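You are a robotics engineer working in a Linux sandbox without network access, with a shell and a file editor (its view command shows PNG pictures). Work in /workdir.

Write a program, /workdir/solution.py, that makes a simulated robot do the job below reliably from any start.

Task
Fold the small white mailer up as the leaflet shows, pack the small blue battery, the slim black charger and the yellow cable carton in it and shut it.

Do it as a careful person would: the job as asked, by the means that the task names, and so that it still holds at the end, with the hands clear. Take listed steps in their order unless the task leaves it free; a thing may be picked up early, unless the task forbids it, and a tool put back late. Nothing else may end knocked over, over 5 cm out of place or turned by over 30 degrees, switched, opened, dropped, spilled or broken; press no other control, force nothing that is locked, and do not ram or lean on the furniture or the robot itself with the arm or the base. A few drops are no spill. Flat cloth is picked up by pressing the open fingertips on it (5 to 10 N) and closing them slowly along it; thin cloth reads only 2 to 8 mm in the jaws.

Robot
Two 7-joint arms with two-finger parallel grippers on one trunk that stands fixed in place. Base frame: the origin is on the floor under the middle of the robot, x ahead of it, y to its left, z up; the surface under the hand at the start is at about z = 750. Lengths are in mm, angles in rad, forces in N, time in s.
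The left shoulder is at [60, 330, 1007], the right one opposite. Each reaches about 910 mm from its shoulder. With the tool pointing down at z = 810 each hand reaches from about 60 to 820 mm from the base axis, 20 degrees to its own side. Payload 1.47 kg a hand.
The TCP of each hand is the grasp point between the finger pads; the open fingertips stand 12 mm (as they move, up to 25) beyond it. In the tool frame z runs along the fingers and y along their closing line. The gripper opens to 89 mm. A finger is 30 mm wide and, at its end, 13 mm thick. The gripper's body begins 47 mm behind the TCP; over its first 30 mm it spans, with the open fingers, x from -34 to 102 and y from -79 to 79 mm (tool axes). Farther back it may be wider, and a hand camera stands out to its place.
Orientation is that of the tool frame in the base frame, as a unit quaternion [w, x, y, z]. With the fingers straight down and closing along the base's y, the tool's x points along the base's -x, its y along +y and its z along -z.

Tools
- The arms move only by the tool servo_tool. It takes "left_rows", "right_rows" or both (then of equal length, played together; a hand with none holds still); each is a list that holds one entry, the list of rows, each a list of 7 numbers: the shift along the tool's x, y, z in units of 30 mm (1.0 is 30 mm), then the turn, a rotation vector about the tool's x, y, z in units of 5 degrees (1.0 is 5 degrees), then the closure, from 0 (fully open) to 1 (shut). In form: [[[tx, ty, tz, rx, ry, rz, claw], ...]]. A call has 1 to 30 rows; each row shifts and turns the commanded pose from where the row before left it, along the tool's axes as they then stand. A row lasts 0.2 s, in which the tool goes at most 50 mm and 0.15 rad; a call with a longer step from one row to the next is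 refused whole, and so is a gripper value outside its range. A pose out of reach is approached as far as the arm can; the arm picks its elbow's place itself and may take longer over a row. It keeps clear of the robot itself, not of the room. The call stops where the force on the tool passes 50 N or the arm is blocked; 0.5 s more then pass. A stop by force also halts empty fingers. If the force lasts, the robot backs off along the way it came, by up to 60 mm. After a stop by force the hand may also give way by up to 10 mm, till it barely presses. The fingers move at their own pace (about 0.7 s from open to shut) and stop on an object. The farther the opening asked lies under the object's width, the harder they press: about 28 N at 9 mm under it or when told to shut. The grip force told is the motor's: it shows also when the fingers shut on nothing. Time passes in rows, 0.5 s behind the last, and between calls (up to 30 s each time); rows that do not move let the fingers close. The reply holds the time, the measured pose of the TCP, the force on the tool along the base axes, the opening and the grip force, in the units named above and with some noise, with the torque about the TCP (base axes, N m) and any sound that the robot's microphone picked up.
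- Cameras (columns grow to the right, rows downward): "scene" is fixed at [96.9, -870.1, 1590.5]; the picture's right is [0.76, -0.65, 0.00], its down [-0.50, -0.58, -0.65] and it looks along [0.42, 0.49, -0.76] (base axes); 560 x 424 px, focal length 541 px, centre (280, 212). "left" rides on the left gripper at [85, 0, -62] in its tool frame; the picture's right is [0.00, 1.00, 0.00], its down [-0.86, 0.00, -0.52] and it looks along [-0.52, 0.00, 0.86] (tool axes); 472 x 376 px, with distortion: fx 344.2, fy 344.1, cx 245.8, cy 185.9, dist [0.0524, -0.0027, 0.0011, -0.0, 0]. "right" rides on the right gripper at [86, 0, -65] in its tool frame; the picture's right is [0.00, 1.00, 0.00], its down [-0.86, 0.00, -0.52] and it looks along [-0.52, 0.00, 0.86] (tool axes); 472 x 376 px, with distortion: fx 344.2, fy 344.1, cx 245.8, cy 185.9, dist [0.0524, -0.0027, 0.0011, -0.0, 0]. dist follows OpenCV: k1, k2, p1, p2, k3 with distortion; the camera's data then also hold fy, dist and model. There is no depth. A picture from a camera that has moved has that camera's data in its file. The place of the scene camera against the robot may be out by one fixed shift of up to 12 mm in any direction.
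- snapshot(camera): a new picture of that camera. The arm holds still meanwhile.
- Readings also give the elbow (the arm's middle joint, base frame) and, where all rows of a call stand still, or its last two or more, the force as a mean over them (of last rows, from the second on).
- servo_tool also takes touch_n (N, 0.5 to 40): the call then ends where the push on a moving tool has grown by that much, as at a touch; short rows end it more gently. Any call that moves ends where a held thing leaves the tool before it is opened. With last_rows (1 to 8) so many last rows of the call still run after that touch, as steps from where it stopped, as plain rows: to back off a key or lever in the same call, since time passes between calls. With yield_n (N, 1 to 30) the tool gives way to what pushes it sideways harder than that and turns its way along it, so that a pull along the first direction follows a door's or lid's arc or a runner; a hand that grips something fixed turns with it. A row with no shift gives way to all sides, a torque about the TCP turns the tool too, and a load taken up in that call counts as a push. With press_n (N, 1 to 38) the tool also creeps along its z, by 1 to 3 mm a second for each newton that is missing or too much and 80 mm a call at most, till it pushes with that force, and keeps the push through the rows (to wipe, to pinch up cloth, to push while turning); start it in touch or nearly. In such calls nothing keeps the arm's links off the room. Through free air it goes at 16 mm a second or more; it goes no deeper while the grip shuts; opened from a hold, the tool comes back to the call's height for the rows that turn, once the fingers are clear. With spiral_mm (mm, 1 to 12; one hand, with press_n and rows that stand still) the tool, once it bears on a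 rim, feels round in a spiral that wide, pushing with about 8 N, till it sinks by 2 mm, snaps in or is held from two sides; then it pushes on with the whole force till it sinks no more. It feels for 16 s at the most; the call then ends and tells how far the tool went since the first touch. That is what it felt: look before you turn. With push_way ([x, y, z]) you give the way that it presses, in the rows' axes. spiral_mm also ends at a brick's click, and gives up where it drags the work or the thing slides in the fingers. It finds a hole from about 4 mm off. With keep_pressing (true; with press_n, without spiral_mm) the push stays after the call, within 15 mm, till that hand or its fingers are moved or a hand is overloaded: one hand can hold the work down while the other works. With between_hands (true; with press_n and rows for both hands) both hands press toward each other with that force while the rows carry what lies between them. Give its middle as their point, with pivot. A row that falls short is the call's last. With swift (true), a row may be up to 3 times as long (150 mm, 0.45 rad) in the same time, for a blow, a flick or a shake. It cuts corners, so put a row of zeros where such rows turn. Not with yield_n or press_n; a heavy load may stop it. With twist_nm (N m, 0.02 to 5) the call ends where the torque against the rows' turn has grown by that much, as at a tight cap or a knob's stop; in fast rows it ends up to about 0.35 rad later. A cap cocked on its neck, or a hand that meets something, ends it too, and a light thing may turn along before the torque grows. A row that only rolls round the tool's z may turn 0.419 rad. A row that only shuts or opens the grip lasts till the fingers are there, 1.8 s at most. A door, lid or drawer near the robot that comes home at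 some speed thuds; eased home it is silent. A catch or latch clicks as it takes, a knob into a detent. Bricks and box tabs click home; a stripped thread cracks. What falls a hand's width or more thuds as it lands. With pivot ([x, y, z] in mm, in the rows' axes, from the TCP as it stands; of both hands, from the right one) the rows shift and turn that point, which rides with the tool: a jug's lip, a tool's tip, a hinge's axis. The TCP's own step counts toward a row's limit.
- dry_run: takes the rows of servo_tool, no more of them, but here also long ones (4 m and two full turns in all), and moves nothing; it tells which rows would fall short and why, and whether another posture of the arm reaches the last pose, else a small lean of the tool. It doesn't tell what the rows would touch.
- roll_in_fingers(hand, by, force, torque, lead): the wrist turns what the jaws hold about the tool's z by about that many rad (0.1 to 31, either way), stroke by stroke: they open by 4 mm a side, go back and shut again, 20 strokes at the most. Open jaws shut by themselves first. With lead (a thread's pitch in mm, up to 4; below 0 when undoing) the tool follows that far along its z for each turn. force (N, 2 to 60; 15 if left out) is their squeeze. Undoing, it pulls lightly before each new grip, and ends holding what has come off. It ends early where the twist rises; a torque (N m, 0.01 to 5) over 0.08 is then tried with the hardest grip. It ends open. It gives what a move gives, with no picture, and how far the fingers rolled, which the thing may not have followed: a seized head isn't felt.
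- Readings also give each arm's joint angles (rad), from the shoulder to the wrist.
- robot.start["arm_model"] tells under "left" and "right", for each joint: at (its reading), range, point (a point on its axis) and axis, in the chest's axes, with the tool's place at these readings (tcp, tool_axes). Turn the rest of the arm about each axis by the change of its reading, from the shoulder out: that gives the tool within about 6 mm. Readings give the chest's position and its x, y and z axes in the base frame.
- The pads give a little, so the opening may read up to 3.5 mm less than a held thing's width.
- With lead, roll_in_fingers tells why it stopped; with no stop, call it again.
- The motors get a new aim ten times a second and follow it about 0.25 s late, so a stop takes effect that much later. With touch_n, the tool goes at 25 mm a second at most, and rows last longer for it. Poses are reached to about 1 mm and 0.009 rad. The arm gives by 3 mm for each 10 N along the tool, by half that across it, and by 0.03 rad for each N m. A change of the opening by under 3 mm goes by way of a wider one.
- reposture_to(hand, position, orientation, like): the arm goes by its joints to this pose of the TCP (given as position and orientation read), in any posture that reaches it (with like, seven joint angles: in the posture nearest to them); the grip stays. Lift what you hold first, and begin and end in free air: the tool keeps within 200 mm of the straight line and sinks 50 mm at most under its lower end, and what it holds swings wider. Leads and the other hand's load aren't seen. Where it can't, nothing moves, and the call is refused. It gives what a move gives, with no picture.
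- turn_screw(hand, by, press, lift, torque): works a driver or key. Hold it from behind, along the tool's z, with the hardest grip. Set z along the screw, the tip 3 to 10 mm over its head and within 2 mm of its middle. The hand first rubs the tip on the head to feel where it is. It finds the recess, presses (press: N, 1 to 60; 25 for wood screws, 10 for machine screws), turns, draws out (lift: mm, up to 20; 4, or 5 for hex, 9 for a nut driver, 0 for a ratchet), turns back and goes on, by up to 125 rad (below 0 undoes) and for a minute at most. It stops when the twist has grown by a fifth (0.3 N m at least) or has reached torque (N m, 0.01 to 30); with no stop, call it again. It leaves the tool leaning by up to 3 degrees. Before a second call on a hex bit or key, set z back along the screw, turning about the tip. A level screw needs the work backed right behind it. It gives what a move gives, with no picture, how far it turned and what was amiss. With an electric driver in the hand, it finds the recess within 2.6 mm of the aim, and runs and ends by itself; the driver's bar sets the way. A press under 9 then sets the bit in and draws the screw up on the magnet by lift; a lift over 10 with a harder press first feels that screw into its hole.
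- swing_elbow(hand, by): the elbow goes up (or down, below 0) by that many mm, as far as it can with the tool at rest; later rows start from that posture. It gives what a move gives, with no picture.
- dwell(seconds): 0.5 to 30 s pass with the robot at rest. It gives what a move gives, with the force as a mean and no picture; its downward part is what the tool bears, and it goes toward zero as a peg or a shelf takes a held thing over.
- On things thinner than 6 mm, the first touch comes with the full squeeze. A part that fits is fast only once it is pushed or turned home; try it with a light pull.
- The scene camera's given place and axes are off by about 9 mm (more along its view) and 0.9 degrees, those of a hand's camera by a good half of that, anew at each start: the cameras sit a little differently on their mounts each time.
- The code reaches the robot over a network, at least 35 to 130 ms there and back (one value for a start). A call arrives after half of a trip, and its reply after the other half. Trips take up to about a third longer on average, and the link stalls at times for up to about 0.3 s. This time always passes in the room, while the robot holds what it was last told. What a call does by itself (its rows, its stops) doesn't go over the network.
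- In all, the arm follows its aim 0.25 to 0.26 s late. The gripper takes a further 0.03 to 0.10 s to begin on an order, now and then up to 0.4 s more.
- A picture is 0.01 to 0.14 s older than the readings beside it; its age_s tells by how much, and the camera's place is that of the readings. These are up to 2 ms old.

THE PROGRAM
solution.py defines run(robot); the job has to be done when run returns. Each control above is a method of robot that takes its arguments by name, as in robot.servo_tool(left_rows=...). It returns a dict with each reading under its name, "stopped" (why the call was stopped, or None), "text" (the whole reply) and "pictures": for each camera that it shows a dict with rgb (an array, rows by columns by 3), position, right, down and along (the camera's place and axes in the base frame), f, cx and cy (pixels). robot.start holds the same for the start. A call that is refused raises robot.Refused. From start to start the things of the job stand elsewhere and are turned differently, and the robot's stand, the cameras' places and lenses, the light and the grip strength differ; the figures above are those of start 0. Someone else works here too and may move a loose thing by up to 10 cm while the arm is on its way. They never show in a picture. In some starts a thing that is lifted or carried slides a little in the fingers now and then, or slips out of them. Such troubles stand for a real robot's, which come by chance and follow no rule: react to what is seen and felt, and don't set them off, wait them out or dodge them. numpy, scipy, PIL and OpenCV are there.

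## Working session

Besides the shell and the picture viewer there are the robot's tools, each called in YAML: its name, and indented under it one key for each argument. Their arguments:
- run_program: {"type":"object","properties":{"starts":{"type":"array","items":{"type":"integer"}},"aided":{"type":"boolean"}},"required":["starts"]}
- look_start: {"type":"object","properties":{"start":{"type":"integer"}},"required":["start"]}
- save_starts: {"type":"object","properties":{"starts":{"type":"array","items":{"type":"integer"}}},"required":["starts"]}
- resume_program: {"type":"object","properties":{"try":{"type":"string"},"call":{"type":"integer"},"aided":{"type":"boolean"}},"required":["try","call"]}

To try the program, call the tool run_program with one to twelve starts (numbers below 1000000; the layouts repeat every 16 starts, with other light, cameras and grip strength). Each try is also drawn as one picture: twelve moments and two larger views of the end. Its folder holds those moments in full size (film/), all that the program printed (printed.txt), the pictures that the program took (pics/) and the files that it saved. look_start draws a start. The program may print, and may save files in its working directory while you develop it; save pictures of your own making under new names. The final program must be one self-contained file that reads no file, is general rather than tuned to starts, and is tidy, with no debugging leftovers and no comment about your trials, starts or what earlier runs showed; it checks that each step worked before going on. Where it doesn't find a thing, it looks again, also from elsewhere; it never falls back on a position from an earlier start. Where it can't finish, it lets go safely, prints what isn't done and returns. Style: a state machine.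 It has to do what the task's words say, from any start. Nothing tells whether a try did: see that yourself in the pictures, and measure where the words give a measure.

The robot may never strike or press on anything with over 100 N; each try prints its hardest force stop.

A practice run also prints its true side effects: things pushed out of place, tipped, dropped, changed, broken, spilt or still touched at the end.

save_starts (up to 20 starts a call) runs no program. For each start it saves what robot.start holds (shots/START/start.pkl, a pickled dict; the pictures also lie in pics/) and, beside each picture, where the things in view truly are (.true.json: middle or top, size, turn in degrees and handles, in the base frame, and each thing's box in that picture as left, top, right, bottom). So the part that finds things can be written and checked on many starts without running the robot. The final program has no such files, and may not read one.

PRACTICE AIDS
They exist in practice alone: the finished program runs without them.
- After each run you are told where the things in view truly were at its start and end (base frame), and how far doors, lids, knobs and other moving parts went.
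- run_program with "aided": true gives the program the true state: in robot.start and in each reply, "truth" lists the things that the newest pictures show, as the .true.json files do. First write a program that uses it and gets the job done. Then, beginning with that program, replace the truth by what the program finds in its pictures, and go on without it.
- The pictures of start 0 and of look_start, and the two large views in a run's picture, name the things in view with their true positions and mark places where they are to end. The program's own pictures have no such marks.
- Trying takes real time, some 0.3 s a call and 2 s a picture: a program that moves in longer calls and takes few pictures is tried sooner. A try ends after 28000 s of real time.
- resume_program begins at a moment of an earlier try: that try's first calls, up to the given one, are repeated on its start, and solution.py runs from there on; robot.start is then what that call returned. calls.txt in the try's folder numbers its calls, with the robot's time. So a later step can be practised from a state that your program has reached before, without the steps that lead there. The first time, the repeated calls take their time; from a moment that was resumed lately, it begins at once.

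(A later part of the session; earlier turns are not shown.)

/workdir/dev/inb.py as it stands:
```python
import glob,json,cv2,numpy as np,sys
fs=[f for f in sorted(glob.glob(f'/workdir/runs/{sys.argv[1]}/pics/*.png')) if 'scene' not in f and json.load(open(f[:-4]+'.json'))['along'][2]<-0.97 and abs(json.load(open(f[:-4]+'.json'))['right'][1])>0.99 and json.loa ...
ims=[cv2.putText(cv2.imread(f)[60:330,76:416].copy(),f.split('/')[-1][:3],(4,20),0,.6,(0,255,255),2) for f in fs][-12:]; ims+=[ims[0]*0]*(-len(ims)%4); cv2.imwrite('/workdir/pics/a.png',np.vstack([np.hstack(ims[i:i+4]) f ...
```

```bash
cd /workdir && cat dev/c_job.py
```

```text
# ---------------------------------------------------------------- the job

# Fingers astride the front wall: on which half, where along it and how low, the camera's azimuth,
# and how far the hand leans outwards and forwards.
Stance = namedtuple('Stance', 'side u z camera out tilt')
# How the flat blank is tackled: the hand that lifts and on which half, the azimuth that the other
# hand leans to, the lifting hand's camera azimuth and lean forwards and outwards, and its camera's
# azimuth for the pinch.
Plan = namedtuple('Plan', 'worker side azimuth lift pinch')
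LIFTS = (90, 18, 0), (90, 18, 15), (270, 18, 0), (270, 6, 0), (270, 6, 15)
Hold = namedtuple('Hold', 'hand stance anchor')

SQUARE = -90.                        # the mailer's yaw with the lid away from the robot
OVER_LID = 245.
ON_FLOOR, ON_BACK_WALL = (-8., 24.), (-45., 84.)   # where the holding hand presses
FROM_BESIDE = viewing((55, -45, 30), grip(175, 0, 62), 320)
SIDE_VIEW_ERROR = 1.8                # from there the mailer seems that much further off than it is


def jaws(stance, width, up=0., v=0., rows=1):
    tilt = rot(X, stance.tilt)
    point = vec(0, -CREASE, up) + tilt @ vec(stance.u, v, stance.z)
    return mirrored(tip_at(point, tilt @ grip(stance.camera, 0, stance.out), width, rows), stance.side)


def holding(spot, azimuth, z):
    """Shut fingers that lean away from the other hand, with their lowest edge over a spot."""
    return corner((*spot, z), grip(azimuth, azimuth, 25), -Z)


def on_front_wall(lift, angle, radius):
    """Shut fingers against the outside of the front wall."""
    def wall(radius):
        hinge = vec(np.interp(angle, (21, 90), (24, 50)), -CREASE, CARD / 2)
        return hinge + rot(X, -angle) @ vec(0, -radius, -CARD / 2)

    camera, forwards, outwards = lift
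    R = rot(Y, outwards) @ grip(camera, 270, forwards)
    point = wall(radius) if angle > 72 else wall(WALL) + R[:, 2] * min(WALL - radius, wall(WALL)[2] - 12)
    return corner(point, R, Y)


def behind_panel(R, hinge, azimuth, back, radius, clear=0.):
    """Shut fingers against the outside of an upright panel that points from `hinge` towards `azimuth`."""
    normal = flat(azimuth + 90 * back)
    half = TIP[0] * abs(R[:, 0] @ normal) + TIP[1] * abs(R[:, 1] @ normal)
    return tip_at(vec(*hinge) + radius * flat(azimuth) + (CARD / 2 + half + clear) * normal, R)


def from_the_side(azimuth, lean=69., roll=0.):
    """A nearly level hand with its camera up."""
    return grip(180 + azimuth + roll, azimuth, lean)


def behind_front_ear(angle, out=0., clear=0.):
    R = from_the_side(np.interp(angle, (60, 140), (20, -3)), 65, np.interp(angle, (60, 140), (0, -14)))
    hinge = 84.7 + out, -CREASE - np.interp(angle, (160, 174), (0, 2.5)), 26
    return behind_panel(R, hinge, angle, -1, np.interp(angle, (110, 160), (32, 24)), clear)


def behind_back_ear(angle, out=0., clear=0.):
    R, give = from_the_side(np.interp(angle, (30, 90), (-22, -10))), np.interp(angle, (110, 150, 174), (0, 7, 12))
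    hinge = 84.7 + out, CREASE + give, np.interp(angle, (30, 90), (30, 26))
    return behind_panel(R, hinge, -angle, 1, np.interp(angle, (50, 90), (38, 33)), clear)


def behind_wing(angle, out=0., clear=0.):
    R = from_the_side(np.interp(angle, (30, 90), (-22, -10)))
    v = np.interp(angle, (0, 70, 110, 150, 174), (56, 50, 54, 62, 68))
    return behind_panel(R, (77.3 + out, v, 100), -angle, 1, 36, clear)


def over_side(u, z, lean, width=0., rows=1, camera=None):
    """Fingers across a side wall, with the edge of the inner pad at u and z."""
    R = grip(camera or np.interp(lean, (8, 24), (270, 252)), 0, lean)
    return tip_at(vec(u, -12, z) + R[:, 1] * math.copysign(width / 2, R[0, 1]), R, width, rows)


def on_lid(lid, flap, along, outside=0.):
    """A point of the lid (along < 0) or of the flap, counted from their crease."""
    return vec(0, 55, 64) + rot(X, lid) @ (LID * Z) + rot(X, lid + flap * (along > 0)) @ vec(0, outside, along)


def clenched(ways):
    return [way._replace(claw=1.) for way in ways]


def descent(way):
    """Two poses on the way down to a thing: one higher than the lid, and one from which the camera sees it well."""
    near = drawn_back(way, 130)._replace(claw=min(way.claw, claw_for(70)))
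    return moved(near, 0, 0, OVER_LID + 15 - near.p[2]), near


def gap(one, other):
    """The free space between two arms, each given by its elbow, its last two joints and its tool."""
    one, other = (np.linspace(arm[:2], arm[1:3], 6).reshape(-1, 3) for arm in (one, other))
    return np.linalg.norm(one[:, None] - other, axis=2).min() - 115


def tightness(*margins):
    return sum(max(0, 40 - margin) ** 2 for margin in margins)


def distances(points, cuboid):
    """How far some points lie from a cuboid, which is given by a frame and two corners."""
    frame, low, high = cuboid
    return np.linalg.norm(frame.local(points) - np.clip(frame.local(points), low, high), axis=1)


def on_edge(thing):
    """The shapes that a thing has when it stands on its long edge and on its end."""
    return [thing._replace(width=thing.height, length=length, height=height)
            for length, height in itertools.permutations((thing.length, thing.width))]


def open_mailer(frame):
    """The cuboids around the box, the wings and the lid."""
    return [(frame, (-90, -60, 0), (90, 60, RIM)), (frame, (-132, 45, 0), (132, 90, 160)),
            (frame, (-78, 45, 0), (78, 95, 222))]


def clearance(p, R, width, obstacles):
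    """How far a hand, taken as a cluster of balls, keeps from some cuboids."""
    finger = (width / 2 + 3, 10, 12), (width / 2 + 16, -28, 13), (62, -60, 17), (62, -85, 16)
    balls = np.array([(0, side * y, z, radius) for side in (-1, 1) for y, z, radius in finger]
                     + [(0, 0, -85, 42), (-38, 0, -105, 22), (0, 0, -150, 48), (0, 0, -215, 48)]
                     + [(85, 0, -68, 21), (65, 0, -112, 18)])
    return min((distances(p + balls[:, :3] @ R.T, cuboid) - balls[:, 3]).min() for cuboid in obstacles)


class Job:
    """The steps of the job.  Each raises Trouble if it did not work, and can then be begun again."""

    def __init__(self, robot):
        self.robot = robot
        self.hands = Hands(robot)
        self.eyes = Eyes(robot)
        self.angles = {}     # the creases as they are believed to stand
        self.edge = None     # the x of the table's front edge
        self.home = None     # the place near that edge where the mailer is worked on
        self.held = None     # the hand on the front wall
        self.loose = {}      # where the things lie that are not packed yet
        self.packed = {}     # where the others lie in the mailer
        self.fence = {}      # the y up to which the table beside a thing is sure to be free
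        self.handled = None  # the last thing that the fingers went for; it may have fallen
        self.missed = BASE   # the last place where a close look did not show a thing
        self.lost = False    # whether the mailer has to be searched for
        self.surveyed = False   # whether that has just been done

    # ------------------------------------------------------------ small moves

    def own(self, hand, *ways, **options):
        """Plays ways that are written for the right hand."""
        return self.hands.move(hand, *(mirrored(way, SIDE[hand]) for way in ways), **options)

    def travel(self, ways):
        self.hands.travel({hand: [mirrored(way, SIDE[hand]) for way in path] for hand, path in ways.items()})

    def within(self, frame, way):
        """A way that is given in another frame."""
        own = self.hands.frame
        return way._replace(p=own.local(frame.world(way.p)), R=own.axes.T @ frame.axes @ way.R)

    def ease(self, hand, frame, way):
        return self.hands.arm[hand].ease(frame.world(way.p), frame.axes @ way.R)

    def land(self, hand, way, force, above=8., below=8.):
        """Comes down until the fingers touch, which they should do at `way`, and presses."""
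        self.hands.move(hand, moved(way, 0, 0, above))
        if not self.hands.move(hand, moved(way, 0, 0, -below), step=2, touch_n=2.5):
            raise Trouble('there was nothing under the fingers')
        self.hands.press(hand, force)

    def rise(self, hand):
        """Opens a hand a little and takes it up, higher than the lid."""
        hands = self.hands
        if hands.tip(hand)[2] < OVER_LID - 20:
            way = hands.unloaded(hand, rows=4)
            if hands.width(hand) > 1:
                way = way._replace(claw=claw_for(min(hands.width(hand) + 16, FULL_OPENING)))
            hands.move(hand, way)
            back = drawn_back(slow(way, 1), 70)
            hands.travel({hand: [back, moved(back, 0, 0, max(0., OVER_LID - back.p[2]))]})

    def withdraw(self):
        """Lets go of the mailer and takes both hands up."""
        self.release()
        for hand in HANDS:
            self.rise(hand)

    # ------------------------------------------------------------ looking

    def look(self, hand):
        """Finds the mailer anew near where it was.  Returns the picture, and how far it has moved in mm."""
        view, before = self.eyes.view(hand), self.hands.frame
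        place, angles, share = self.eyes.fit([view], before, self.angles)
        if share < 0.8:   # a wall that is hard to see may have been taken for another edge
            firm = self.eyes.fit([view], before, self.angles, firm=True)
            place, angles, share = firm if firm[2] > share else (place, angles, share)
        self.hands.seen(place, angles, share, before); self.hands.keep('look', [view], frame=tuple(before), angles=self.angles, held=bool(self.held)) #D
        certain, self.surveyed = self.held or self.surveyed, False
        if share < (0.4 if certain else 0.7):
            self.lost = True
            raise Trouble('the mailer is not where it was')
        shift = before.local(place.origin)
        if self.held:   # the fingers tell the rest better than the camera does
            if abs(shift[1]) > 10 or abs(wrap(place.yaw - before.yaw)) > 8:
                raise Trouble('the mailer has slid in the fingers')
            along = (shift[0] + SIDE[hand] * SIDE_VIEW_ERROR) * X
            place = Frame(*before.world(along)[:2], before.yaw)
            self.held = self.held._replace(anchor=self.held.anchor - along)
        self.hands.frame = place
        if not self.angles.get('left outer'):   # after that the walls stand firm
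            self.angles = angles
        return view, norm(shift) + 1.5 * abs(wrap(place.yaw - before.yaw))

    def views_from(self, poses):
        """Pictures from poses in the base frame."""
        self.hands.travel({hand: [self.within(BASE, way)] for hand, way in poses.items()})
        return [self.eyes.view(hand) for hand in poses]

    def survey(self):
        """Looks over the table from above, finds the mailer and the table's edge, and calibrates the cameras."""
        first = self.edge is None
        views = [self.eyes.view(hand, self.robot.start) for hand in HANDS] if first else []
        for count, (x, y, z, camera, lean) in enumerate(
                ((360, 130, 400, 180, 20), (480, 220, 330, 120, 0), (520, 110, 380, 180, 18), (400, 250, 400, 150, 0))):
            views += self.views_from({
                hand: tip_at((x, -side * y, z), grip(180 + side * (180 - camera), 0, lean), FULL_OPENING)
                for hand, side in SIDE.items()})
            if not count:
                continue
            near = None if first or count == 3 else self.hands.frame
            place, angles, share = self.eyes.find_mailer(views[-4:], self.angles, near)
            if first:
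                place, angles, share = self.eyes.fit(views, place, angles, calibrate=True)
                self.edge = self.eyes.table_edge(views, place.x - 80)
            self.hands.keep('survey', views, frame=tuple(place), angles=self.angles) #D
            self.hands.seen(place, angles, share, place); log('edge', self.edge, {h: np.round(m, 1).tolist() for h, m in self.eyes.mount.items()}) #D
            if share > 0.68 and self.edge:
                self.hands.frame, self.angles, self.lost, self.surveyed = place, angles, False, True
                x = max(self.edge + 70, 350.)
                y = np.clip(place.y - 20, np.interp(x, (400, 460), (-45, 25)), 90)
                self.home = self.home or Frame(x, y, SQUARE)
                return
            views = views[-2:]
        self.edge = None if first else self.edge
        raise Trouble('the mailer is not to be seen')

    # ------------------------------------------------------------ holding the front wall

    def pinch(self, hand, stance):
        more = np.interp(self.angles['front'], (55, 72), (12, 0))   # for a wall that leans further out
        astride = [jaws(stance, 42 + 2 * more, z - stance.z, -8 - more) for z in (100, 76, 52 - more)]
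        closing = ((42, -8), (30, -7), (20, -6), (12, -4), (6, -1.5), (0, 0), (0, 0), (0, 0), (0, 0))
        self.hands.move(hand, *astride[:2])
        if self.hands.move(hand, astride[2], step=5, touch_n=5):
            raise Trouble('the fingers met the top of the front wall')
        self.hands.move(hand, *(jaws(stance, width, 0, v) for width, v in closing))
        self.held = Hold(hand, stance, vec(self.hands.tip(hand)[0], -CREASE - stance.z * sind(stance.tilt), 0))
        self.angles['front'] = 90. - stance.tilt
        self.hands.say('pinched', [hand], fw=90 - stance.tilt) #D
        self.check_hold()

    def check_hold(self):
        if not 1.2 < self.hands.width(self.held.hand) < 6:
            raise Trouble('the front wall is not in the fingers')

    def follow(self):
        """Moves the mailer's frame along with the fingers that hold it."""
        frame = self.hands.frame
        x, y, _ = frame.world(self.hands.tip(self.held.hand) - self.held.anchor)
        self.hands.frame = Frame(x, y, frame.yaw)

    def shift_to(self, place):
        """The holding hand lifts the front wall a little and takes the mailer to a place."""
        hands, hand = self.hands, self.held.hand
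        way = hands.unloaded(hand, 8 * Z, rows=2)
        hands.move(hand, way, self.within(place, way), self.within(place, moved(way, 0, 0, -8)), step=30, turn=0.06)
        hands.frame = place
        self.check_hold()

    def release(self):
        if not self.held:
            return
        self.follow()
        (hand, stance, _), self.held = self.held, None
        up = self.hands.tip(hand)[2] - stance.z + 1
        opening = ((8, -2), (16, -5), (28, -7), (42, -8), (42, -8))
        self.hands.move(hand, jaws(stance, 0, up, rows=2), *(jaws(stance, width, up, v) for width, v in opening),
                        jaws(stance, 42, 100 - stance.z, -8))
        self.angles['front'] = 86. if self.angles.get('left outer') else 76.
        self.hands.say('released', [hand]) #D

    def hold(self, hand, low=False, swing=False):
        """The hand clamps the front wall, brings the mailer before the other hand and holds it down.
< truncated lines 299-810 >
...   return max(goals)[1]

    def drag(self, hand, thing, goal):
        """Presses on top of a thing and drags it."""
        hands, start = self.hands, self.loose[thing]
        ways = [corner((0, 0, thing.height), grip(azimuth + flip, azimuth, lean), -Z)
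                for azimuth in range(0, 360, 30) for lean, flip in ((15, 0), (25, 0), (35, 180))]
        way = max(ways, key=lambda way: min(self.room(hand, thing, place, way) for place in (start, goal)))
        log('drag', thing.name, np.round(start), np.round(goal), [round(self.room(hand, thing, place, way)) for place in (start, goal)]) #D
        way = self.approach(hand, thing, way)
        hands.move(hand, slow(drawn_back(way, 40), 4))
        self.land(hand, way, 8, above=12)
        shift = (goal.origin - self.loose[thing].origin) @ hands.frame.axes
        hands.move(hand, hands.aim(hand, shift), step=8)
        hands.say('dragged', [hand]) #D
        hands.move(hand, hands.aim(hand, 15 * Z, rows=2), *clenched(descent(hands.aim(hand))[::-1]))
        self.loose[thing] = goal._replace(yaw=self.loose[thing].yaw)

    def drag_clear(self, hand, thing):
        """Frees a thing that is too far off or hemmed in.  If the mailer is in the way, it is held aside meanwhile."""
        place, mailer = self.loose[thing], self.hands.frame
        if min(distances(place.origin[None], cuboid)[0] for cuboid in open_mailer(mailer)) > 30:
            self.drag(hand, thing, self.free_place(hand, thing, mailer))
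            return
        self.hold(OTHER[hand])
        self.park(hand)
        aside = self.home._replace(y=self.home.y + 140 * SIDE[hand])
        goal = self.free_place(hand, thing, aside)
        self.shift_to(aside)
        try:
            self.drag(hand, thing, goal)
        finally:
            self.rise(hand)
            self.shift_to(self.home)
        self.release()
        self.park(OTHER[hand])

    def grasps(self, hand, thing):
        return abs(self.hands.width(hand) - thing.width + 1) < 4 or self.hands.mock

    def check_grasp(self, hand, thing):
        if not self.grasps(hand, thing):
            raise Trouble(f'the {thing.name} is not in the fingers')

    def pick(self, hand, thing):
        """Grasps a thing.  Returns the grasp in the frame of the place where it lay."""
        hands = self.hands
        if self.best_grasp(hand, thing, self.loose[thing])[0] < 5:
            self.drag_clear(hand, thing)
        margin, grasp = self.best_grasp(hand, thing, self.loose[thing])
        log('grasp', thing.name, round(margin), round(heading((self.loose[thing].axes @ grasp.R)[:, 0]))) #D
        if margin < -5:
            raise Trouble(f'there is no room to grasp the {thing.name}')
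        way = self.approach(hand, thing, grasp)
        hands.move(hand, drawn_back(way, 22))
        if hands.move(hand, way, step=5, touch_n=4):
            raise Trouble(f'the fingers met the top of the {thing.name}')
        grasp = tip_at(grasp.p + grasp.R[:, 2] * tip_length(grasp.claw), grasp.R, thing.width)._replace(claw=1.)
        shut = self.within(self.loose[thing], grasp)
        hands.move(hand, slow(shut, 3), slow(shut, 2))
        hands.say('gripped', [hand]) #D
        self.check_grasp(hand, thing)
        return grasp

    def lay_flat(self, thing):
        """Tilts a thing that stands on its edge, to the side with more room, until it lies down by itself."""
        hand = self.hand_for(thing)
        grasp = moved(self.pick(hand, thing), 0, 0, 3)
        tilted = max((turned(grasp, side * thing.width / 2 * X, rot(Y, 38 * side)) for side in (-1, 1)),
                     key=lambda way: self.room(hand, thing, self.loose[thing], way))
        self.hands.move(hand, *(self.within(self.loose[thing], way) for way in (grasp, slow(tilted, 8))))
        self.hands.say('tilted', [hand]) #D
        self.rise(hand)

    def locate(self, thing):
        """Searches for a thing.  If it has fallen and stands on its edge, it is laid flat."""
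        shapes, self.handled = on_edge(thing) if self.handled is thing else [], None
        self.seek_things(*shapes)
        for shape in shapes:
            if shape in self.loose:
                self.lay_flat(shape)
                self.seek_things()

    def lift(self, hand, thing, grasp):
        shut = self.within(self.loose[thing], grasp)
        self.hands.move(hand, slow(moved(shut, 0, 0, 30), 2), *clenched(descent(shut)[::-1]))
        self.check_grasp(hand, thing)

    def put_back(self, hand, thing, grasp):
        hands, shut = self.hands, self.within(self.loose[thing], grasp)
        hands.travel({hand: [hands.risen(hand, OVER_LID), *clenched(descent(shut)), drawn_back(shut, 25)]})
        hands.move(hand, shut, step=5, touch_n=3)

    def look_inside(self, hand):
        """Looks straight down into the mailer."""
        way = viewing((0, 35, 10), grip(270, 90, 20), 360)
        self.hands.travel({hand: [way._replace(claw=self.hands.claw[hand])]})
        return self.look(hand)

    def put(self, hand, thing, u, push):
        """Sets the held thing down in the mailer at `u`, and pushes it on to one side."""
        hands, R = self.hands, grip(270, 270, 10)

        def at(u, z, width, rows=1):
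            return tip_at((u, 3, z), R, width, rows)

        def held(z):
            return at(u, z, thing.width)._replace(claw=1.)

        before = hands.frame
        if self.look_inside(hand)[1] < 8:   # the held thing hides much, so only a clear change counts
            hands.frame = before
        self.check_grasp(hand, thing)
        # For the thing that goes between the others, the fingers stay above these.
        low = thing.height - 10 + CARD if push else CHARGER.height + CARD + 4.5
        hands.move(hand, moved(held(OVER_LID), 0, -25, 0), held(130), held(90))
        hands.move(hand, held(low), step=5, touch_n=4)
        hands.say('down', [hand]) #D
        height = max(low, hands.tip(hand)[2])
        if height > 48:
            raise Trouble(f'something is in the way of the {thing.name}')
        ways = [at(u, height, thing.width + 8, 4), at(u, max(height, 30), thing.width + 8, 2)]
        if push and height < low + 10:
            inner, last = u - push * (thing.width / 2 + 15), push * (60.5 - thing.width)
            ways += [at(inner, 30, 0, 3), at(inner, 12, 0, 2), at(last, 12, 0, 6), at(last - 6 * push, 14, 0)]
        hands.move(hand, *ways, drawn_back(slow(ways[-1], 2), 90),
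                   moved(drawn_back(ways[-1], 90), 0, -10, OVER_LID - 100))

    def pack(self, thing, u, push):
        self.release()
        if thing not in self.loose:
            self.locate(thing)
        hand, self.handled = self.hand_for(thing), thing
        if thing in self.loose:   # else it may have slipped from the fingers into the mailer
            grasp = self.pick(hand, thing)
            if not push:
                faces = [place.x - math.copysign(other.width / 2, place.x) for other, place in self.packed.items()]
                u = np.clip(sum(faces) / 2, -10, 10)
            try:
                self.lift(hand, thing, grasp)
                self.put(hand, thing, u, push)
            except (Trouble, self.robot.Refused):
                if self.grasps(hand, thing):
                    self.put_back(hand, thing, grasp)
                raise
            del self.loose[thing]
        score, place = self.eyes.find_thing(self.look_inside(hand)[:1], thing, self.hands.frame, 70, packed=True)
        self.hands.saw(thing, score, place) #D
        frame = self.hands.frame
        u, v, _ = frame.local(place.origin)
        if score < 0.5 or abs(v) > CREASE - thing.width / 2 + 5:
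            raise Trouble(f'the {thing.name} is not to be seen in the mailer')
        self.packed[thing] = Frame(u, v, wrap(2 * (place.yaw - frame.yaw)) / 2)
        log('packed', np.round(self.packed[thing])) #D

    # ------------------------------------------------------------ the lid

    def lean_on_wall(self):
        """The right hand holds the mailer down by the top of its side wall, clear of the lid."""
        if self.hands.mock and self.angles.get('flap'): return #D
        if self.hands.force(RIGHT)[2] > 10:
            return
        if not self.angles.get('flap'):   # once folded, the flap hangs over the front wall
            self.hold(LEFT)
        way = corner((85.5, 0, RIM), grip(175, -5, 82), -Z)
        self.travel({RIGHT: [moved(way, 50, 0, 70)]})
        self.own(RIGHT, moved(way, 30, 0, 22), moved(way, 0, 0, 10), slow(way, 2))
        self.hands.press(RIGHT, 22)
        self.hands.say('leaning') #D
        if abs(self.hands.tip(RIGHT)[2] - RIM - TIP[0]) > 5 and not self.hands.mock:
            self.lost = True
            raise Trouble('the side wall is not under the fingers')
        self.release()
        self.travel({LEFT: [tip_at((150, -30, 170), grip(180, 0, 30))]})

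    def fold_flap(self):
        """The left hand pinches the flap from its side and rolls it over.  It first draws a leaning lid back."""
        def at(lid, flap, width=0., u=46):
            return tip_at(on_lid(lid, flap, 33) + vec(u, 1, 0), rot(X, lid + flap) @ grip(0, 0, 90), width)

        self.lean_on_wall()
        start = (self.angles['lid'], self.angles['flap']) if self.angles.get('flap') else (0, 0)
        self.travel({LEFT: [tip_at((190, 20, 200), grip(90, 0, 45)), at(0, 0, 50, 150),
                            at(*start, 50, 150), at(*start, 50, 100)]})
        self.own(LEFT, at(*start, 50), *(at(*start, width) for width in (30, 15, 0, 0, 0)))
        self.hands.say('pinched') #D
        if not 1.2 < self.hands.width(LEFT) < 6 and not self.hands.mock:
            raise Trouble('the flap is not in the fingers')
        if start[0] > 20:
            self.own(LEFT, *(at(lid, start[1]) for lid in np.linspace(start[0], -25, 10)), at(-10, start[1]))
            self.hands.say('drawn back') #D
        self.own(LEFT, *(at(0, flap) for flap in np.arange(92, start[1], -7.7)[::-1]))
        self.hands.say('flap', tf=90) #D
        self.own(LEFT, *(at(0, flap) for flap in np.linspace(85, 48, 6)),
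                 at(0, 48, 12), at(0, 48, 24), at(0, 48, 24), at(0, 48, 24, 110))
        self.hands.say('let go', tf=45) #D
        self.angles.update(lid=0., flap=45.)

    def shut_lid(self):
        """Fingers astride the crease fold the flap under and steer it in behind the front wall; then they press."""
        hands = self.hands

        def astride(lid, flap, along=35, steepest=-30.):
            front, rear = on_lid(lid, flap, along, CARD / 2), on_lid(lid, flap, -34, 3.5)
            tilt, width = rot(X, max(steepest, heading((rear - front)[1:]))), min(56., norm(rear - front))
            return tip_at(front + tilt @ Y * width / 2 - 6 * X, tilt @ grip(180), width, 2)

        def on_top(lid, tilt, width=0., back=34., rows=2):
            """The rear finger is on the lid."""
            R = rot(X, tilt)
            return tip_at(on_lid(lid, 0, -back, CARD / 2) - R @ Y * width / 2 - 6 * X, R @ grip(180), width, rows)

        if self.angles['lid'] > 20:
            self.fold_flap()
        self.lean_on_wall()
        above = moved(astride(-7, 46, steepest=-20.), 0, 0, 35)
        self.travel({LEFT: [moved(above, 130, 0, 0)]})
        self.own(LEFT, above, moved(astride(-7, 46), 0, 0, 10))
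        hands.say('above') #D
        self.own(LEFT, *(astride(*angles) for angles in ((0, 53), (7, 63), (12, 76), (16, 90), (20, 104), (30, 109))))
        hands.say('under', l=25, tf=110) #D
        if hands.force(LEFT)[2] > 10 or hands.tip(LEFT)[2] > 135:
            raise Trouble('the fingers slid off the flap')
        self.angles.update(lid=45., flap=52.)   # as they spring back unless the flap gets in
        self.own(LEFT, *(astride(*angles) for angles in (
            (42, 110), (52, 110), (57, 110), (61, 110), (66, 107), (70, 103, 27), (74, 97, 20), (77, 91, 15))))
        hands.say('steered', l=72, tf=105) #D
        self.own(LEFT, on_top(77, 5, 48), on_top(77, -10, 50), on_top(77, -20, 50),
                 *(on_top(77, -20, width, rows=1) for width in (35, 18, 0, 0)))
        hands.say('on top', l=76, tf=100) #D
        for lid in (84, 88, 92, 95, 98, 101):
            self.own(LEFT, on_top(lid, min(0, lid - 92), back=26))
            hands.say(f'lid {lid}', l=min(lid, 90), tf=90) #D
            if hands.force(LEFT)[2] > (12 if hands.tip(LEFT)[2] < RIM + 2 else 6):
                break
        height = hands.tip(LEFT)[2]
        hands.move(LEFT, hands.aim(LEFT, 12 * Z, rows=4), hands.aim(LEFT, 90 * Z, rows=3))
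        hands.move(RIGHT, hands.aim(RIGHT, 25 * Z, rows=3), hands.aim(RIGHT, (60, 0, 70), rows=2))
        hands.say('free') #D
        if height > RIM + 1 and not hands.mock:
            raise Trouble('the lid does not go down')
        self.travel({LEFT: [viewing((0, 0, RIM), grip(175, 0, 75), 300)],
                     RIGHT: [tip_at((220, 0, 180), grip(175, 0, 30))]})
        shut = {**self.angles, 'back': 90., 'lid': 90., 'flap': 90.}
        hands.say('end') #D
        if self.eyes.stands_out(self.eyes.view(LEFT), hands.frame, shut, {'lid': 68.}) > 0.5:
            raise Trouble('the lid has sprung open')


STEPS = (
    ('find the mailer', Job.survey),
    ('fold the front wall', Job.fold_front_wall),
    ('break the back crease', Job.break_back_crease),
    ('carry the blank', Job.carry),
    ('fold the back wall', Job.fold_back_wall),
    ('fold the right ears', Job.fold_ears, RIGHT),
    ('fold the left ears', Job.fold_ears, LEFT),
    ('fold the left side', Job.fold_side, LEFT),
    ('fold the right side', Job.fold_side, RIGHT),
    ('pack the charger', Job.pack, CHARGER, -17., -1),
    ('pack the cable carton', Job.pack, CARTON, 15., 1),
    ('pack the battery', Job.pack, BATTERY, 0., 0),
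    ('fold the left wing', Job.fold_wing, LEFT),
    ('fold the right wing', Job.fold_wing, RIGHT),
    ('fold the flap', Job.fold_flap),
    ('shut the lid', Job.shut_lid))
TRIES = 8


def run(robot):
    job, names = Job(robot), [step[0] for step in STEPS]
    state, failures = 0, dict.fromkeys(names, 0)
    while state < len(STEPS):
        name, step, *arguments = STEPS[state]
        log('==', name, 'cpu %.0f' % time.process_time()) #D
        if name == STOP: return #D
        try:
            if job.lost:
                job.survey()
            step(job, *arguments)
            state += 1
        except (Trouble, robot.Refused) as trouble:
            print(f'Trouble in "{name}": {trouble}')
            log('TROUBLE', trouble); job.hands.say('trouble') #D
            failures[name] += 1
            job.loose = {}
            try:
                job.withdraw()
            except (Trouble, robot.Refused):
                failures[name] = TRIES
            if failures[name] >= TRIES:
                print('Not done: ' + ', '.join(names[state:]))
                return
            state = names.index(getattr(trouble, 'back_to', None) or name)
    print('The mailer is folded, packed and shut.')
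```

```bash
cd /workdir && python3 dev/inb.py 089_start191; ls runs/089_start191 runs/089_start191/film; grep -n -A40 "== shut the lid" runs/089_start191/log.txt | cut -c1-220 | head -70
```

```text
runs/089_start191:
calls.txt
closer_023.pkl
closer_032.pkl
closer_051.pkl
closer_090.pkl
closer_099.pkl
closer_138.pkl
closer_170.pkl
closer_181.pkl
film
film.png
log.txt
look_060.pkl
look_085.pkl
look_108.pkl
look_133.pkl
look_147.pkl
look_187.pkl
look_192.pkl
look_197.pkl
look_204.pkl
look_218.pkl
look_226.pkl
look_235.pkl
pics
printed.txt
seek_020.pkl
seek_046.pkl
seek_066.pkl
seek_070.pkl
seek_074.pkl
seek_078.pkl
seek_082.pkl
seek_114.pkl
seek_118.pkl
seek_122.pkl
seek_126.pkl
seek_130.pkl
seek_153.pkl
seek_157.pkl
seek_161.pkl
seek_165.pkl
solution.py
survey_010.pkl

runs/089_start191/film:
00_545s.png
01_576s.png
02_639s.png
03_674s.png
04_713s.png
05_754s.png
06_842s.png
07_887s.png
08_937s.png
09_987s.png
10_1096s.png
11_1135s.png
214:== shut the lid
215-   POSTURE [ -3.  -1.   8. 127.  49.  76. -43.] [-17.  -1.  22. 127.  48.  76. -44.]
216-[249] above t=1032 l(7 72 186)F(1 0 0)w55.7 r(82 -1 80)F(0 1 19) bw=85 fw=84 llw=90 rbe=91 rfe=91 riw=90 rlw=90 row=90 rwt=89 tf=44 M(-2 0 1) y0 t0
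217-[250] under t=1036 l(7 4 125)F(1 0 2)w44.5 r(82 -1 80)F(0 1 20) bw=91 llw=90 lwt=88 l=22 rbe=91 rfe=91 riw=90 rlw=90 row=90 rwt=89 tf=113 M(-2 0 1) y0 t0
218-[251] steered t=1040 l(6 -28 78)F(-1 -3 3)w40.4 r(82 -1 80)F(-0 1 20) fw=84 llw=90 lwt=88 l=72 rbe=91 rfe=91 riw=90 rlw=90 row=90 rwt=89 tf=99 M(-2 0 1) y0 t0
219-[252] on top t=1043 l(4 -8 81)F(1 -1 2) r(82 -1 80)F(0 0 21) bw=91 fw=84 llw=90 l=75 rbe=91 rfe=91 riw=90 rlw=90 row=90 rwt=89 tf=98 M(-2 0 1) y0 t0
220-[253] lid 84 t=1044 l(6 -17 74)F(-1 1 2) r(82 -1 80)F(1 1 19) bw=91 fw=84 llw=90 l=82 rbe=91 rfe=91 riw=90 rlw=90 row=90 rwt=89 tf=95 M(-2 0 1) y0 t0
221-[254] lid 88 t=1045 l(6 -17 73)F(-2 -0 9) r(82 -1 80)F(0 1 20) bw=91 fw=84 llw=90 l=83 rbe=91 rfe=91 riw=90 rlw=90 row=90 rwt=89 tf=94 M(-2 0 1) y0 t0
222-[256] free t=1048 l(6 -19 157)F(-1 1 -0) r(142 -4 145)F(-0 0 -0) fw=84 llw=90 lwt=88 l=83 rbe=90 rfe=90 riw=90 rlw=90 row=90 rwt=89 tf=94 M(-2 0 1) y0 t0
223-TROUBLE the lid does not go down
224-[264] leaning t=1059 l(5 -14 227)F(0 1 1) r(84 -2 80)F(-2 2 21) bw=91 fw=84 llw=90 l=83 rbe=89 rfe=90 riw=90 rlw=90 row=90 rwt=89 tf=95 M(-2 0 2) y0 t0
225-[271] pinched t=1074 l(-46 -47 130)F(-0 -0 0) r(85 -2 79)F(0 1 18) lfe=89 llw=90 lwt=88 l=82 rbe=90 rfe=90 riw=90 rlw=90 row=90 rwt=89 tf=95 M(-2 -1 1) y0 t0
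226-TROUBLE the flap is not in the fingers
227-[279] leaning t=1086 l(-116 -47 246)F(0 -0 -1) r(85 -3 79)F(-1 2 21) bw=91 fw=84 llw=90 l=82 rbe=90 rfe=89 riw=90 rlw=90 row=90 rwt=89 tf=95 M(-3 0 1) y0 t0
228-[283] pinched t=1102 l(-47 -47 131)F(0 -0 0) r(85 -3 79)F(-1 1 21) lfe=89 llw=90 lwt=88 l=82 rbe=90 rfe=89 riw=90 rlw=90 row=90 rwt=89 tf=95 M(-2 0 1) y0 t0
229-TROUBLE the flap is not in the fingers
230-[291] leaning t=1113 l(-115 -47 245)F(1 -0 -0) r(85 -0 79)F(-1 2 20) bw=91 fw=84 llw=90 l=81 rbe=90 rfe=89 riw=90 rlw=90 row=90 rwt=89 tf=95 M(-3 1 2) y1 t0
231-[296] pinched t=1128 l(-47 -46 130)F(-0 0 0) r(85 -1 79)F(-1 2 20) lfe=89 llw=90 lwt=88 l=81 rbe=90 rfe=89 riw=90 rlw=90 row=90 rwt=89 tf=96 M(-3 0 2) y1 t0
232-TROUBLE the flap is not in the fingers
```

View /workdir/runs/089_start191/film.png

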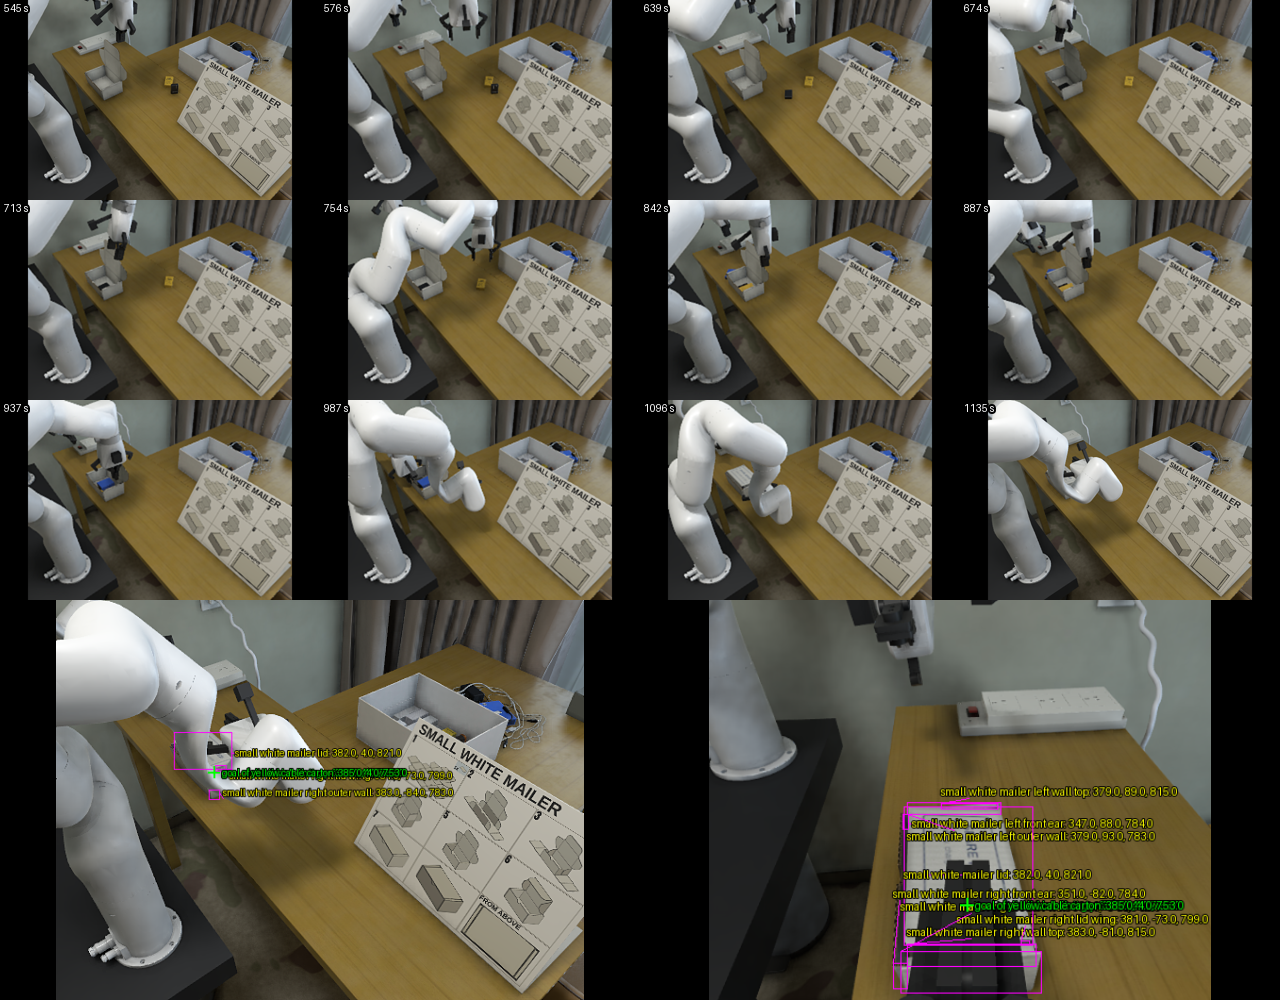

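```bash
cd /workdir && ls runs/089_start191/pics | tail -30 | tr '\n' ' '; cat dev/inb.py | head -40; sed -n 1,80p dev/a_base.py
```

```text
488_left.json 488_left.png 489_right.json 489_right.png 492_left.json 492_left.png 493_right.json 493_right.png 499_left.json 499_left.png 510_left.json 510_left.png 516_left.json 516_left.png 521_left.json 521_left.png 527_right.json 527_right.png 534_left.json 534_left.png 540_left.json 540_left.png 548_left.json 548_left.png 556_right.json 556_right.png 562_right.json 562_right.png 566_right.json 566_right.png import glob,json,cv2,numpy as np,sys
fs=[f for f in sorted(glob.glob(f'/workdir/runs/{sys.argv[1]}/pics/*.png')) if 'scene' not in f and json.load(open(f[:-4]+'.json'))['along'][2]<-0.97 and abs(json.load(open(f[:-4]+'.json'))['right'][1])>0.99 and json.load(open(f[:-4]+'.json'))['position'][0]<400]
ims=[cv2.putText(cv2.imread(f)[60:330,76:416].copy(),f.split('/')[-1][:3],(4,20),0,.6,(0,255,255),2) for f in fs][-12:]; ims+=[ims[0]*0]*(-len(ims)%4); cv2.imwrite('/workdir/pics/a.png',np.vstack([np.hstack(ims[i:i+4]) for i in range(0,len(ims),4)]))
"""Folds the small white mailer, packs the battery, the charger and the cable carton, and shuts it.

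Lengths are in mm, angles in degrees, forces in N.  Most moves are written in the mailer's frame:
its origin lies on the table under the middle of the floor, x runs towards the right wall and
y towards the lid.  Azimuths count from x.  Moves are written for the right hand and mirrored
for the left.  Card springs back, so each crease is folded further than it is to stay.
"""
import itertools
import math
import re
from collections import namedtuple

import cv2
import numpy as np
from scipy.spatial.transform import Rotation
import time #D
_log = open('log.txt', 'w') #D
STOP = None #D
def log(*a): print(*a, file=_log, flush=True) #D

X, Y, Z = np.eye(3)
LEFT, RIGHT = HANDS = ('left', 'right')
SIDE = {LEFT: -1, RIGHT: 1}
OTHER = {LEFT: RIGHT, RIGHT: LEFT}
SHOULDER = {LEFT: np.array([60., 330., 1007.]), RIGHT: np.array([60., -330., 1007.])}
TABLE = 750.
FULL_OPENING = 88.9
TIP = (15., 8.3)                      # half sizes of the shut fingertips
CAMERA, GAZE = np.array([85., 0., -63.]), np.array([-0.52, 0., 0.86])   # in the tool's axes
WRIST = 247.                          # its distance behind the TCP
REACH = 680.                          # of the wrist, with the elbow still well bent
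BRISK = dict(step=48., turn=0.14)      # the most that a row shifts and turns (rad)
ELBOW_OUT = 400.                      # the room's wall may be near


class Trouble(Exception):
    """A step did not work.  `back_to` names an earlier step that has to be done again."""

    def __init__(self, message, back_to=None):
        super().__init__(message)
        self.back_to = back_to


# ---------------------------------------------------------------- geometry

def vec(*values):
    return np.array(values, float)


def norm(v):
    return float(np.linalg.norm(v))


def sind(angle):
    return math.sin(math.radians(angle))


def cosd(angle):
    return math.cos(math.radians(angle))


def wrap(angle):
    return (angle + 180) % 360 - 180


def heading(v):
    return math.degrees(math.atan2(v[1], v[0]))


def flat(azimuth):
    return vec(cosd(azimuth), sind(azimuth), 0)


def expm(rotvec):
    return cv2.Rodrigues(np.asarray(rotvec, float))[0]


def logm(R):
    return Rotation.from_matrix(R).as_rotvec()
```

View /workdir/pics/a.png

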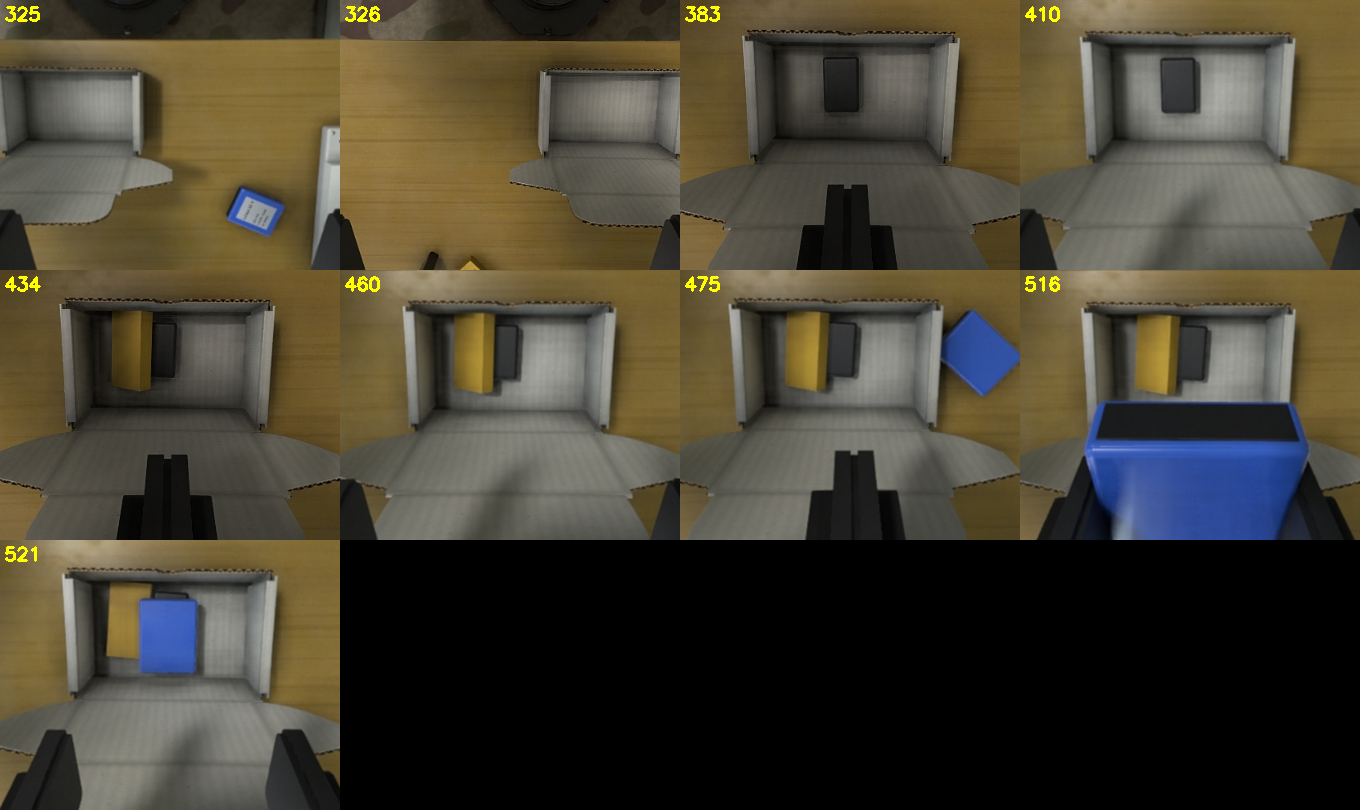

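```bash
cd /workdir && grep -n "^CARD\|^CREASE\|^WALL\|^RIM\|^LID\|^FLAP\|^BATTERY\|^CHARGER\|^CARTON\|^Thing\|, CREASE\b.*=\|^[A-Z, _]* = " dev/b_eyes.py | head -30; grep -h "^packed" runs/0[67][0-9]_*/log.txt runs/08*/log.txt 2>/dev/null | awk '{gsub(/[\[\]]/," "); print int($3)}' | sort -n | uniq -c | tr '\n' ';'; echo; sed -n '/def find_thing/,/^    def [a-z]/p' dev/b_eyes.py; cat dev/x4.py; tail -12 runs/089_start191/calls.txt | cut -c1-150; grep -n "" runs/089_start191/calls.txt | sed -n '462,472p' | cut -c1-150
```

```text
4:CARD = 2.8
5:CREASE = 51.6      # of the front and the back wall, from the middle of the floor
6:WALL = 62.7
7:LID = 99.6
8:RIM = 66.          # height of the folded side walls
9:SIDE_WALL = 84.8   # their middle
41:PANELS = mailer_panels()
56:Thing = namedtuple('Thing', 'name colour width length height label')   # label: the width of the print on its top
57:BATTERY = Thing('small blue battery', 'blue', 55., 71., 19., 42.)
58:CHARGER = Thing('slim black charger', 'black', 36., 56., 16., 10.)
59:CARTON = Thing('yellow cable carton', 'yellow', 40., 75., 16., 12.)
180:    SHAKY = {'front': 6., 'back': 10., 'lid': 8., 'tipped': 10.}
      1 -12;      1 -11;      1 -9;      1 -8;      2 -7;      1 -5;      6 -4;      4 -3;      6 -2;      9 -1;     12 0;     18 1;     24 2;     24 3;     23 4;     16 5;     15 6;     10 7;      8 8;      7 9;      9 10;      1 11;      1 13;      1 25;
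    def find_thing(views, thing, near, span, packed=False):
        """The score and the place of a thing; its width lies along the place's yaw."""
        def images(view):
            colour = view.colour(thing.colour, near, packed)
            whole = view.smoothed(colour, cv2.MORPH_CLOSE, near, thing.label)
            bare = ramp(view.pale, 0.86, 0.74) if span > 100 else 1   # a wide search keeps to the bare table
            ground = (1 - colour) * bare
            return 2 * whole - 1, 2 * ground - 1

        top = np.array([(x * thing.width / 2, y * thing.length / 2, thing.height)
                        for x, y in ((-1, -1), (1, -1), (1, 1), (-1, 1))])
        low = top - Z * (5 if thing.name == CARTON.name else thing.height)   # its sides are as dark as the table
        outlines = [top] + [np.array([top[i - 1], top[i], low[i], low[i - 1]]) for i in range(4)]
        place = search(views, images, outlines, near, span, range(0, 180, 12), 3., 9)[1]
        return search(views, images, outlines, place, 12, place.yaw + np.arange(-9, 9.1, 1.5), 1., 7)


DROP = {CHARGER: (76, 0, 0), CARTON: (30, 62, 20), BATTERY: (-95, 5, 0)}
UPTO = 'shut the lid'
def run(robot):
    job = Job(robot); hands = job.hands
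    for h in HANDS: job.eyes.view(h)
    job.edge = 280; hands.frame = Frame(374, 4, SQUARE); job.home = Frame(380, 4, SQUARE)
    job.angles = {'front': 86., 'back': 86., 'lid': 1., **{f'{h} {n}': 90. for h in HANDS for n in ('outer', 'top', 'inner', 'front ear', 'back ear')}}
    job.withdraw(); job.survey(); job.handled = CHARGER
    put = job.put
    def bad_put(hand, thing, u, push):
        drop = DROP.get(thing); DROP[thing] = None
        if drop:
            way = viewing((0, 35, 10), grip(270, 90, 20), 360)._replace(claw=1.)
            log('look pose', np.round(way.p))
            if drop != 'look': way = tip_at((drop[0], drop[1], 245), grip(270 - drop[2] * SIDE[hand], 270, 10))
            hands.travel({hand: [way]}); hands.move(hand, slow(way._replace(claw=0.2), 4)); hands.move(hand, slow(way, 4))
        put(hand, thing, u, push)
    job.put = bad_put
    for name, step, *a in STEPS[9:]:
        log('==', name)
        for _ in range(4):
            try:
                if job.lost: job.survey()
                step(job, *a); break
            except (Trouble, robot.Refused) as trouble:
                print('TROUBLE', name, trouble); log('TROUBLE', trouble); job.loose = {}; job.withdraw()
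        else: return
        if name == UPTO: break
    print('DONE')
563 1110.8 s servo_tool
564 1112.0 s servo_tool
565 1113.0 s servo_tool
566 1114.4 s reposture_to
567 1115.8 s reposture_to
568 1122.8 s servo_tool
569 1125.5 s servo_tool
570 1128.2 s servo_tool
571 1129.6 s servo_tool
572 1131.4 s servo_tool
573 1132.8 s servo_tool
574 1134.7 s servo_tool
462:462 918.5 s servo_tool
463:463 921.5 s servo_tool
464:464 924.7 s servo_tool
465:465 926.3 s servo_tool
466:466 926.4 s snapshot
467:467 933.5 s servo_tool
468:468 937.1 s servo_tool
469:469 938.6 s reposture_to
470:470 940.1 s reposture_to
471:471 940.2 s snapshot
472:472 943.5 s servo_tool
```

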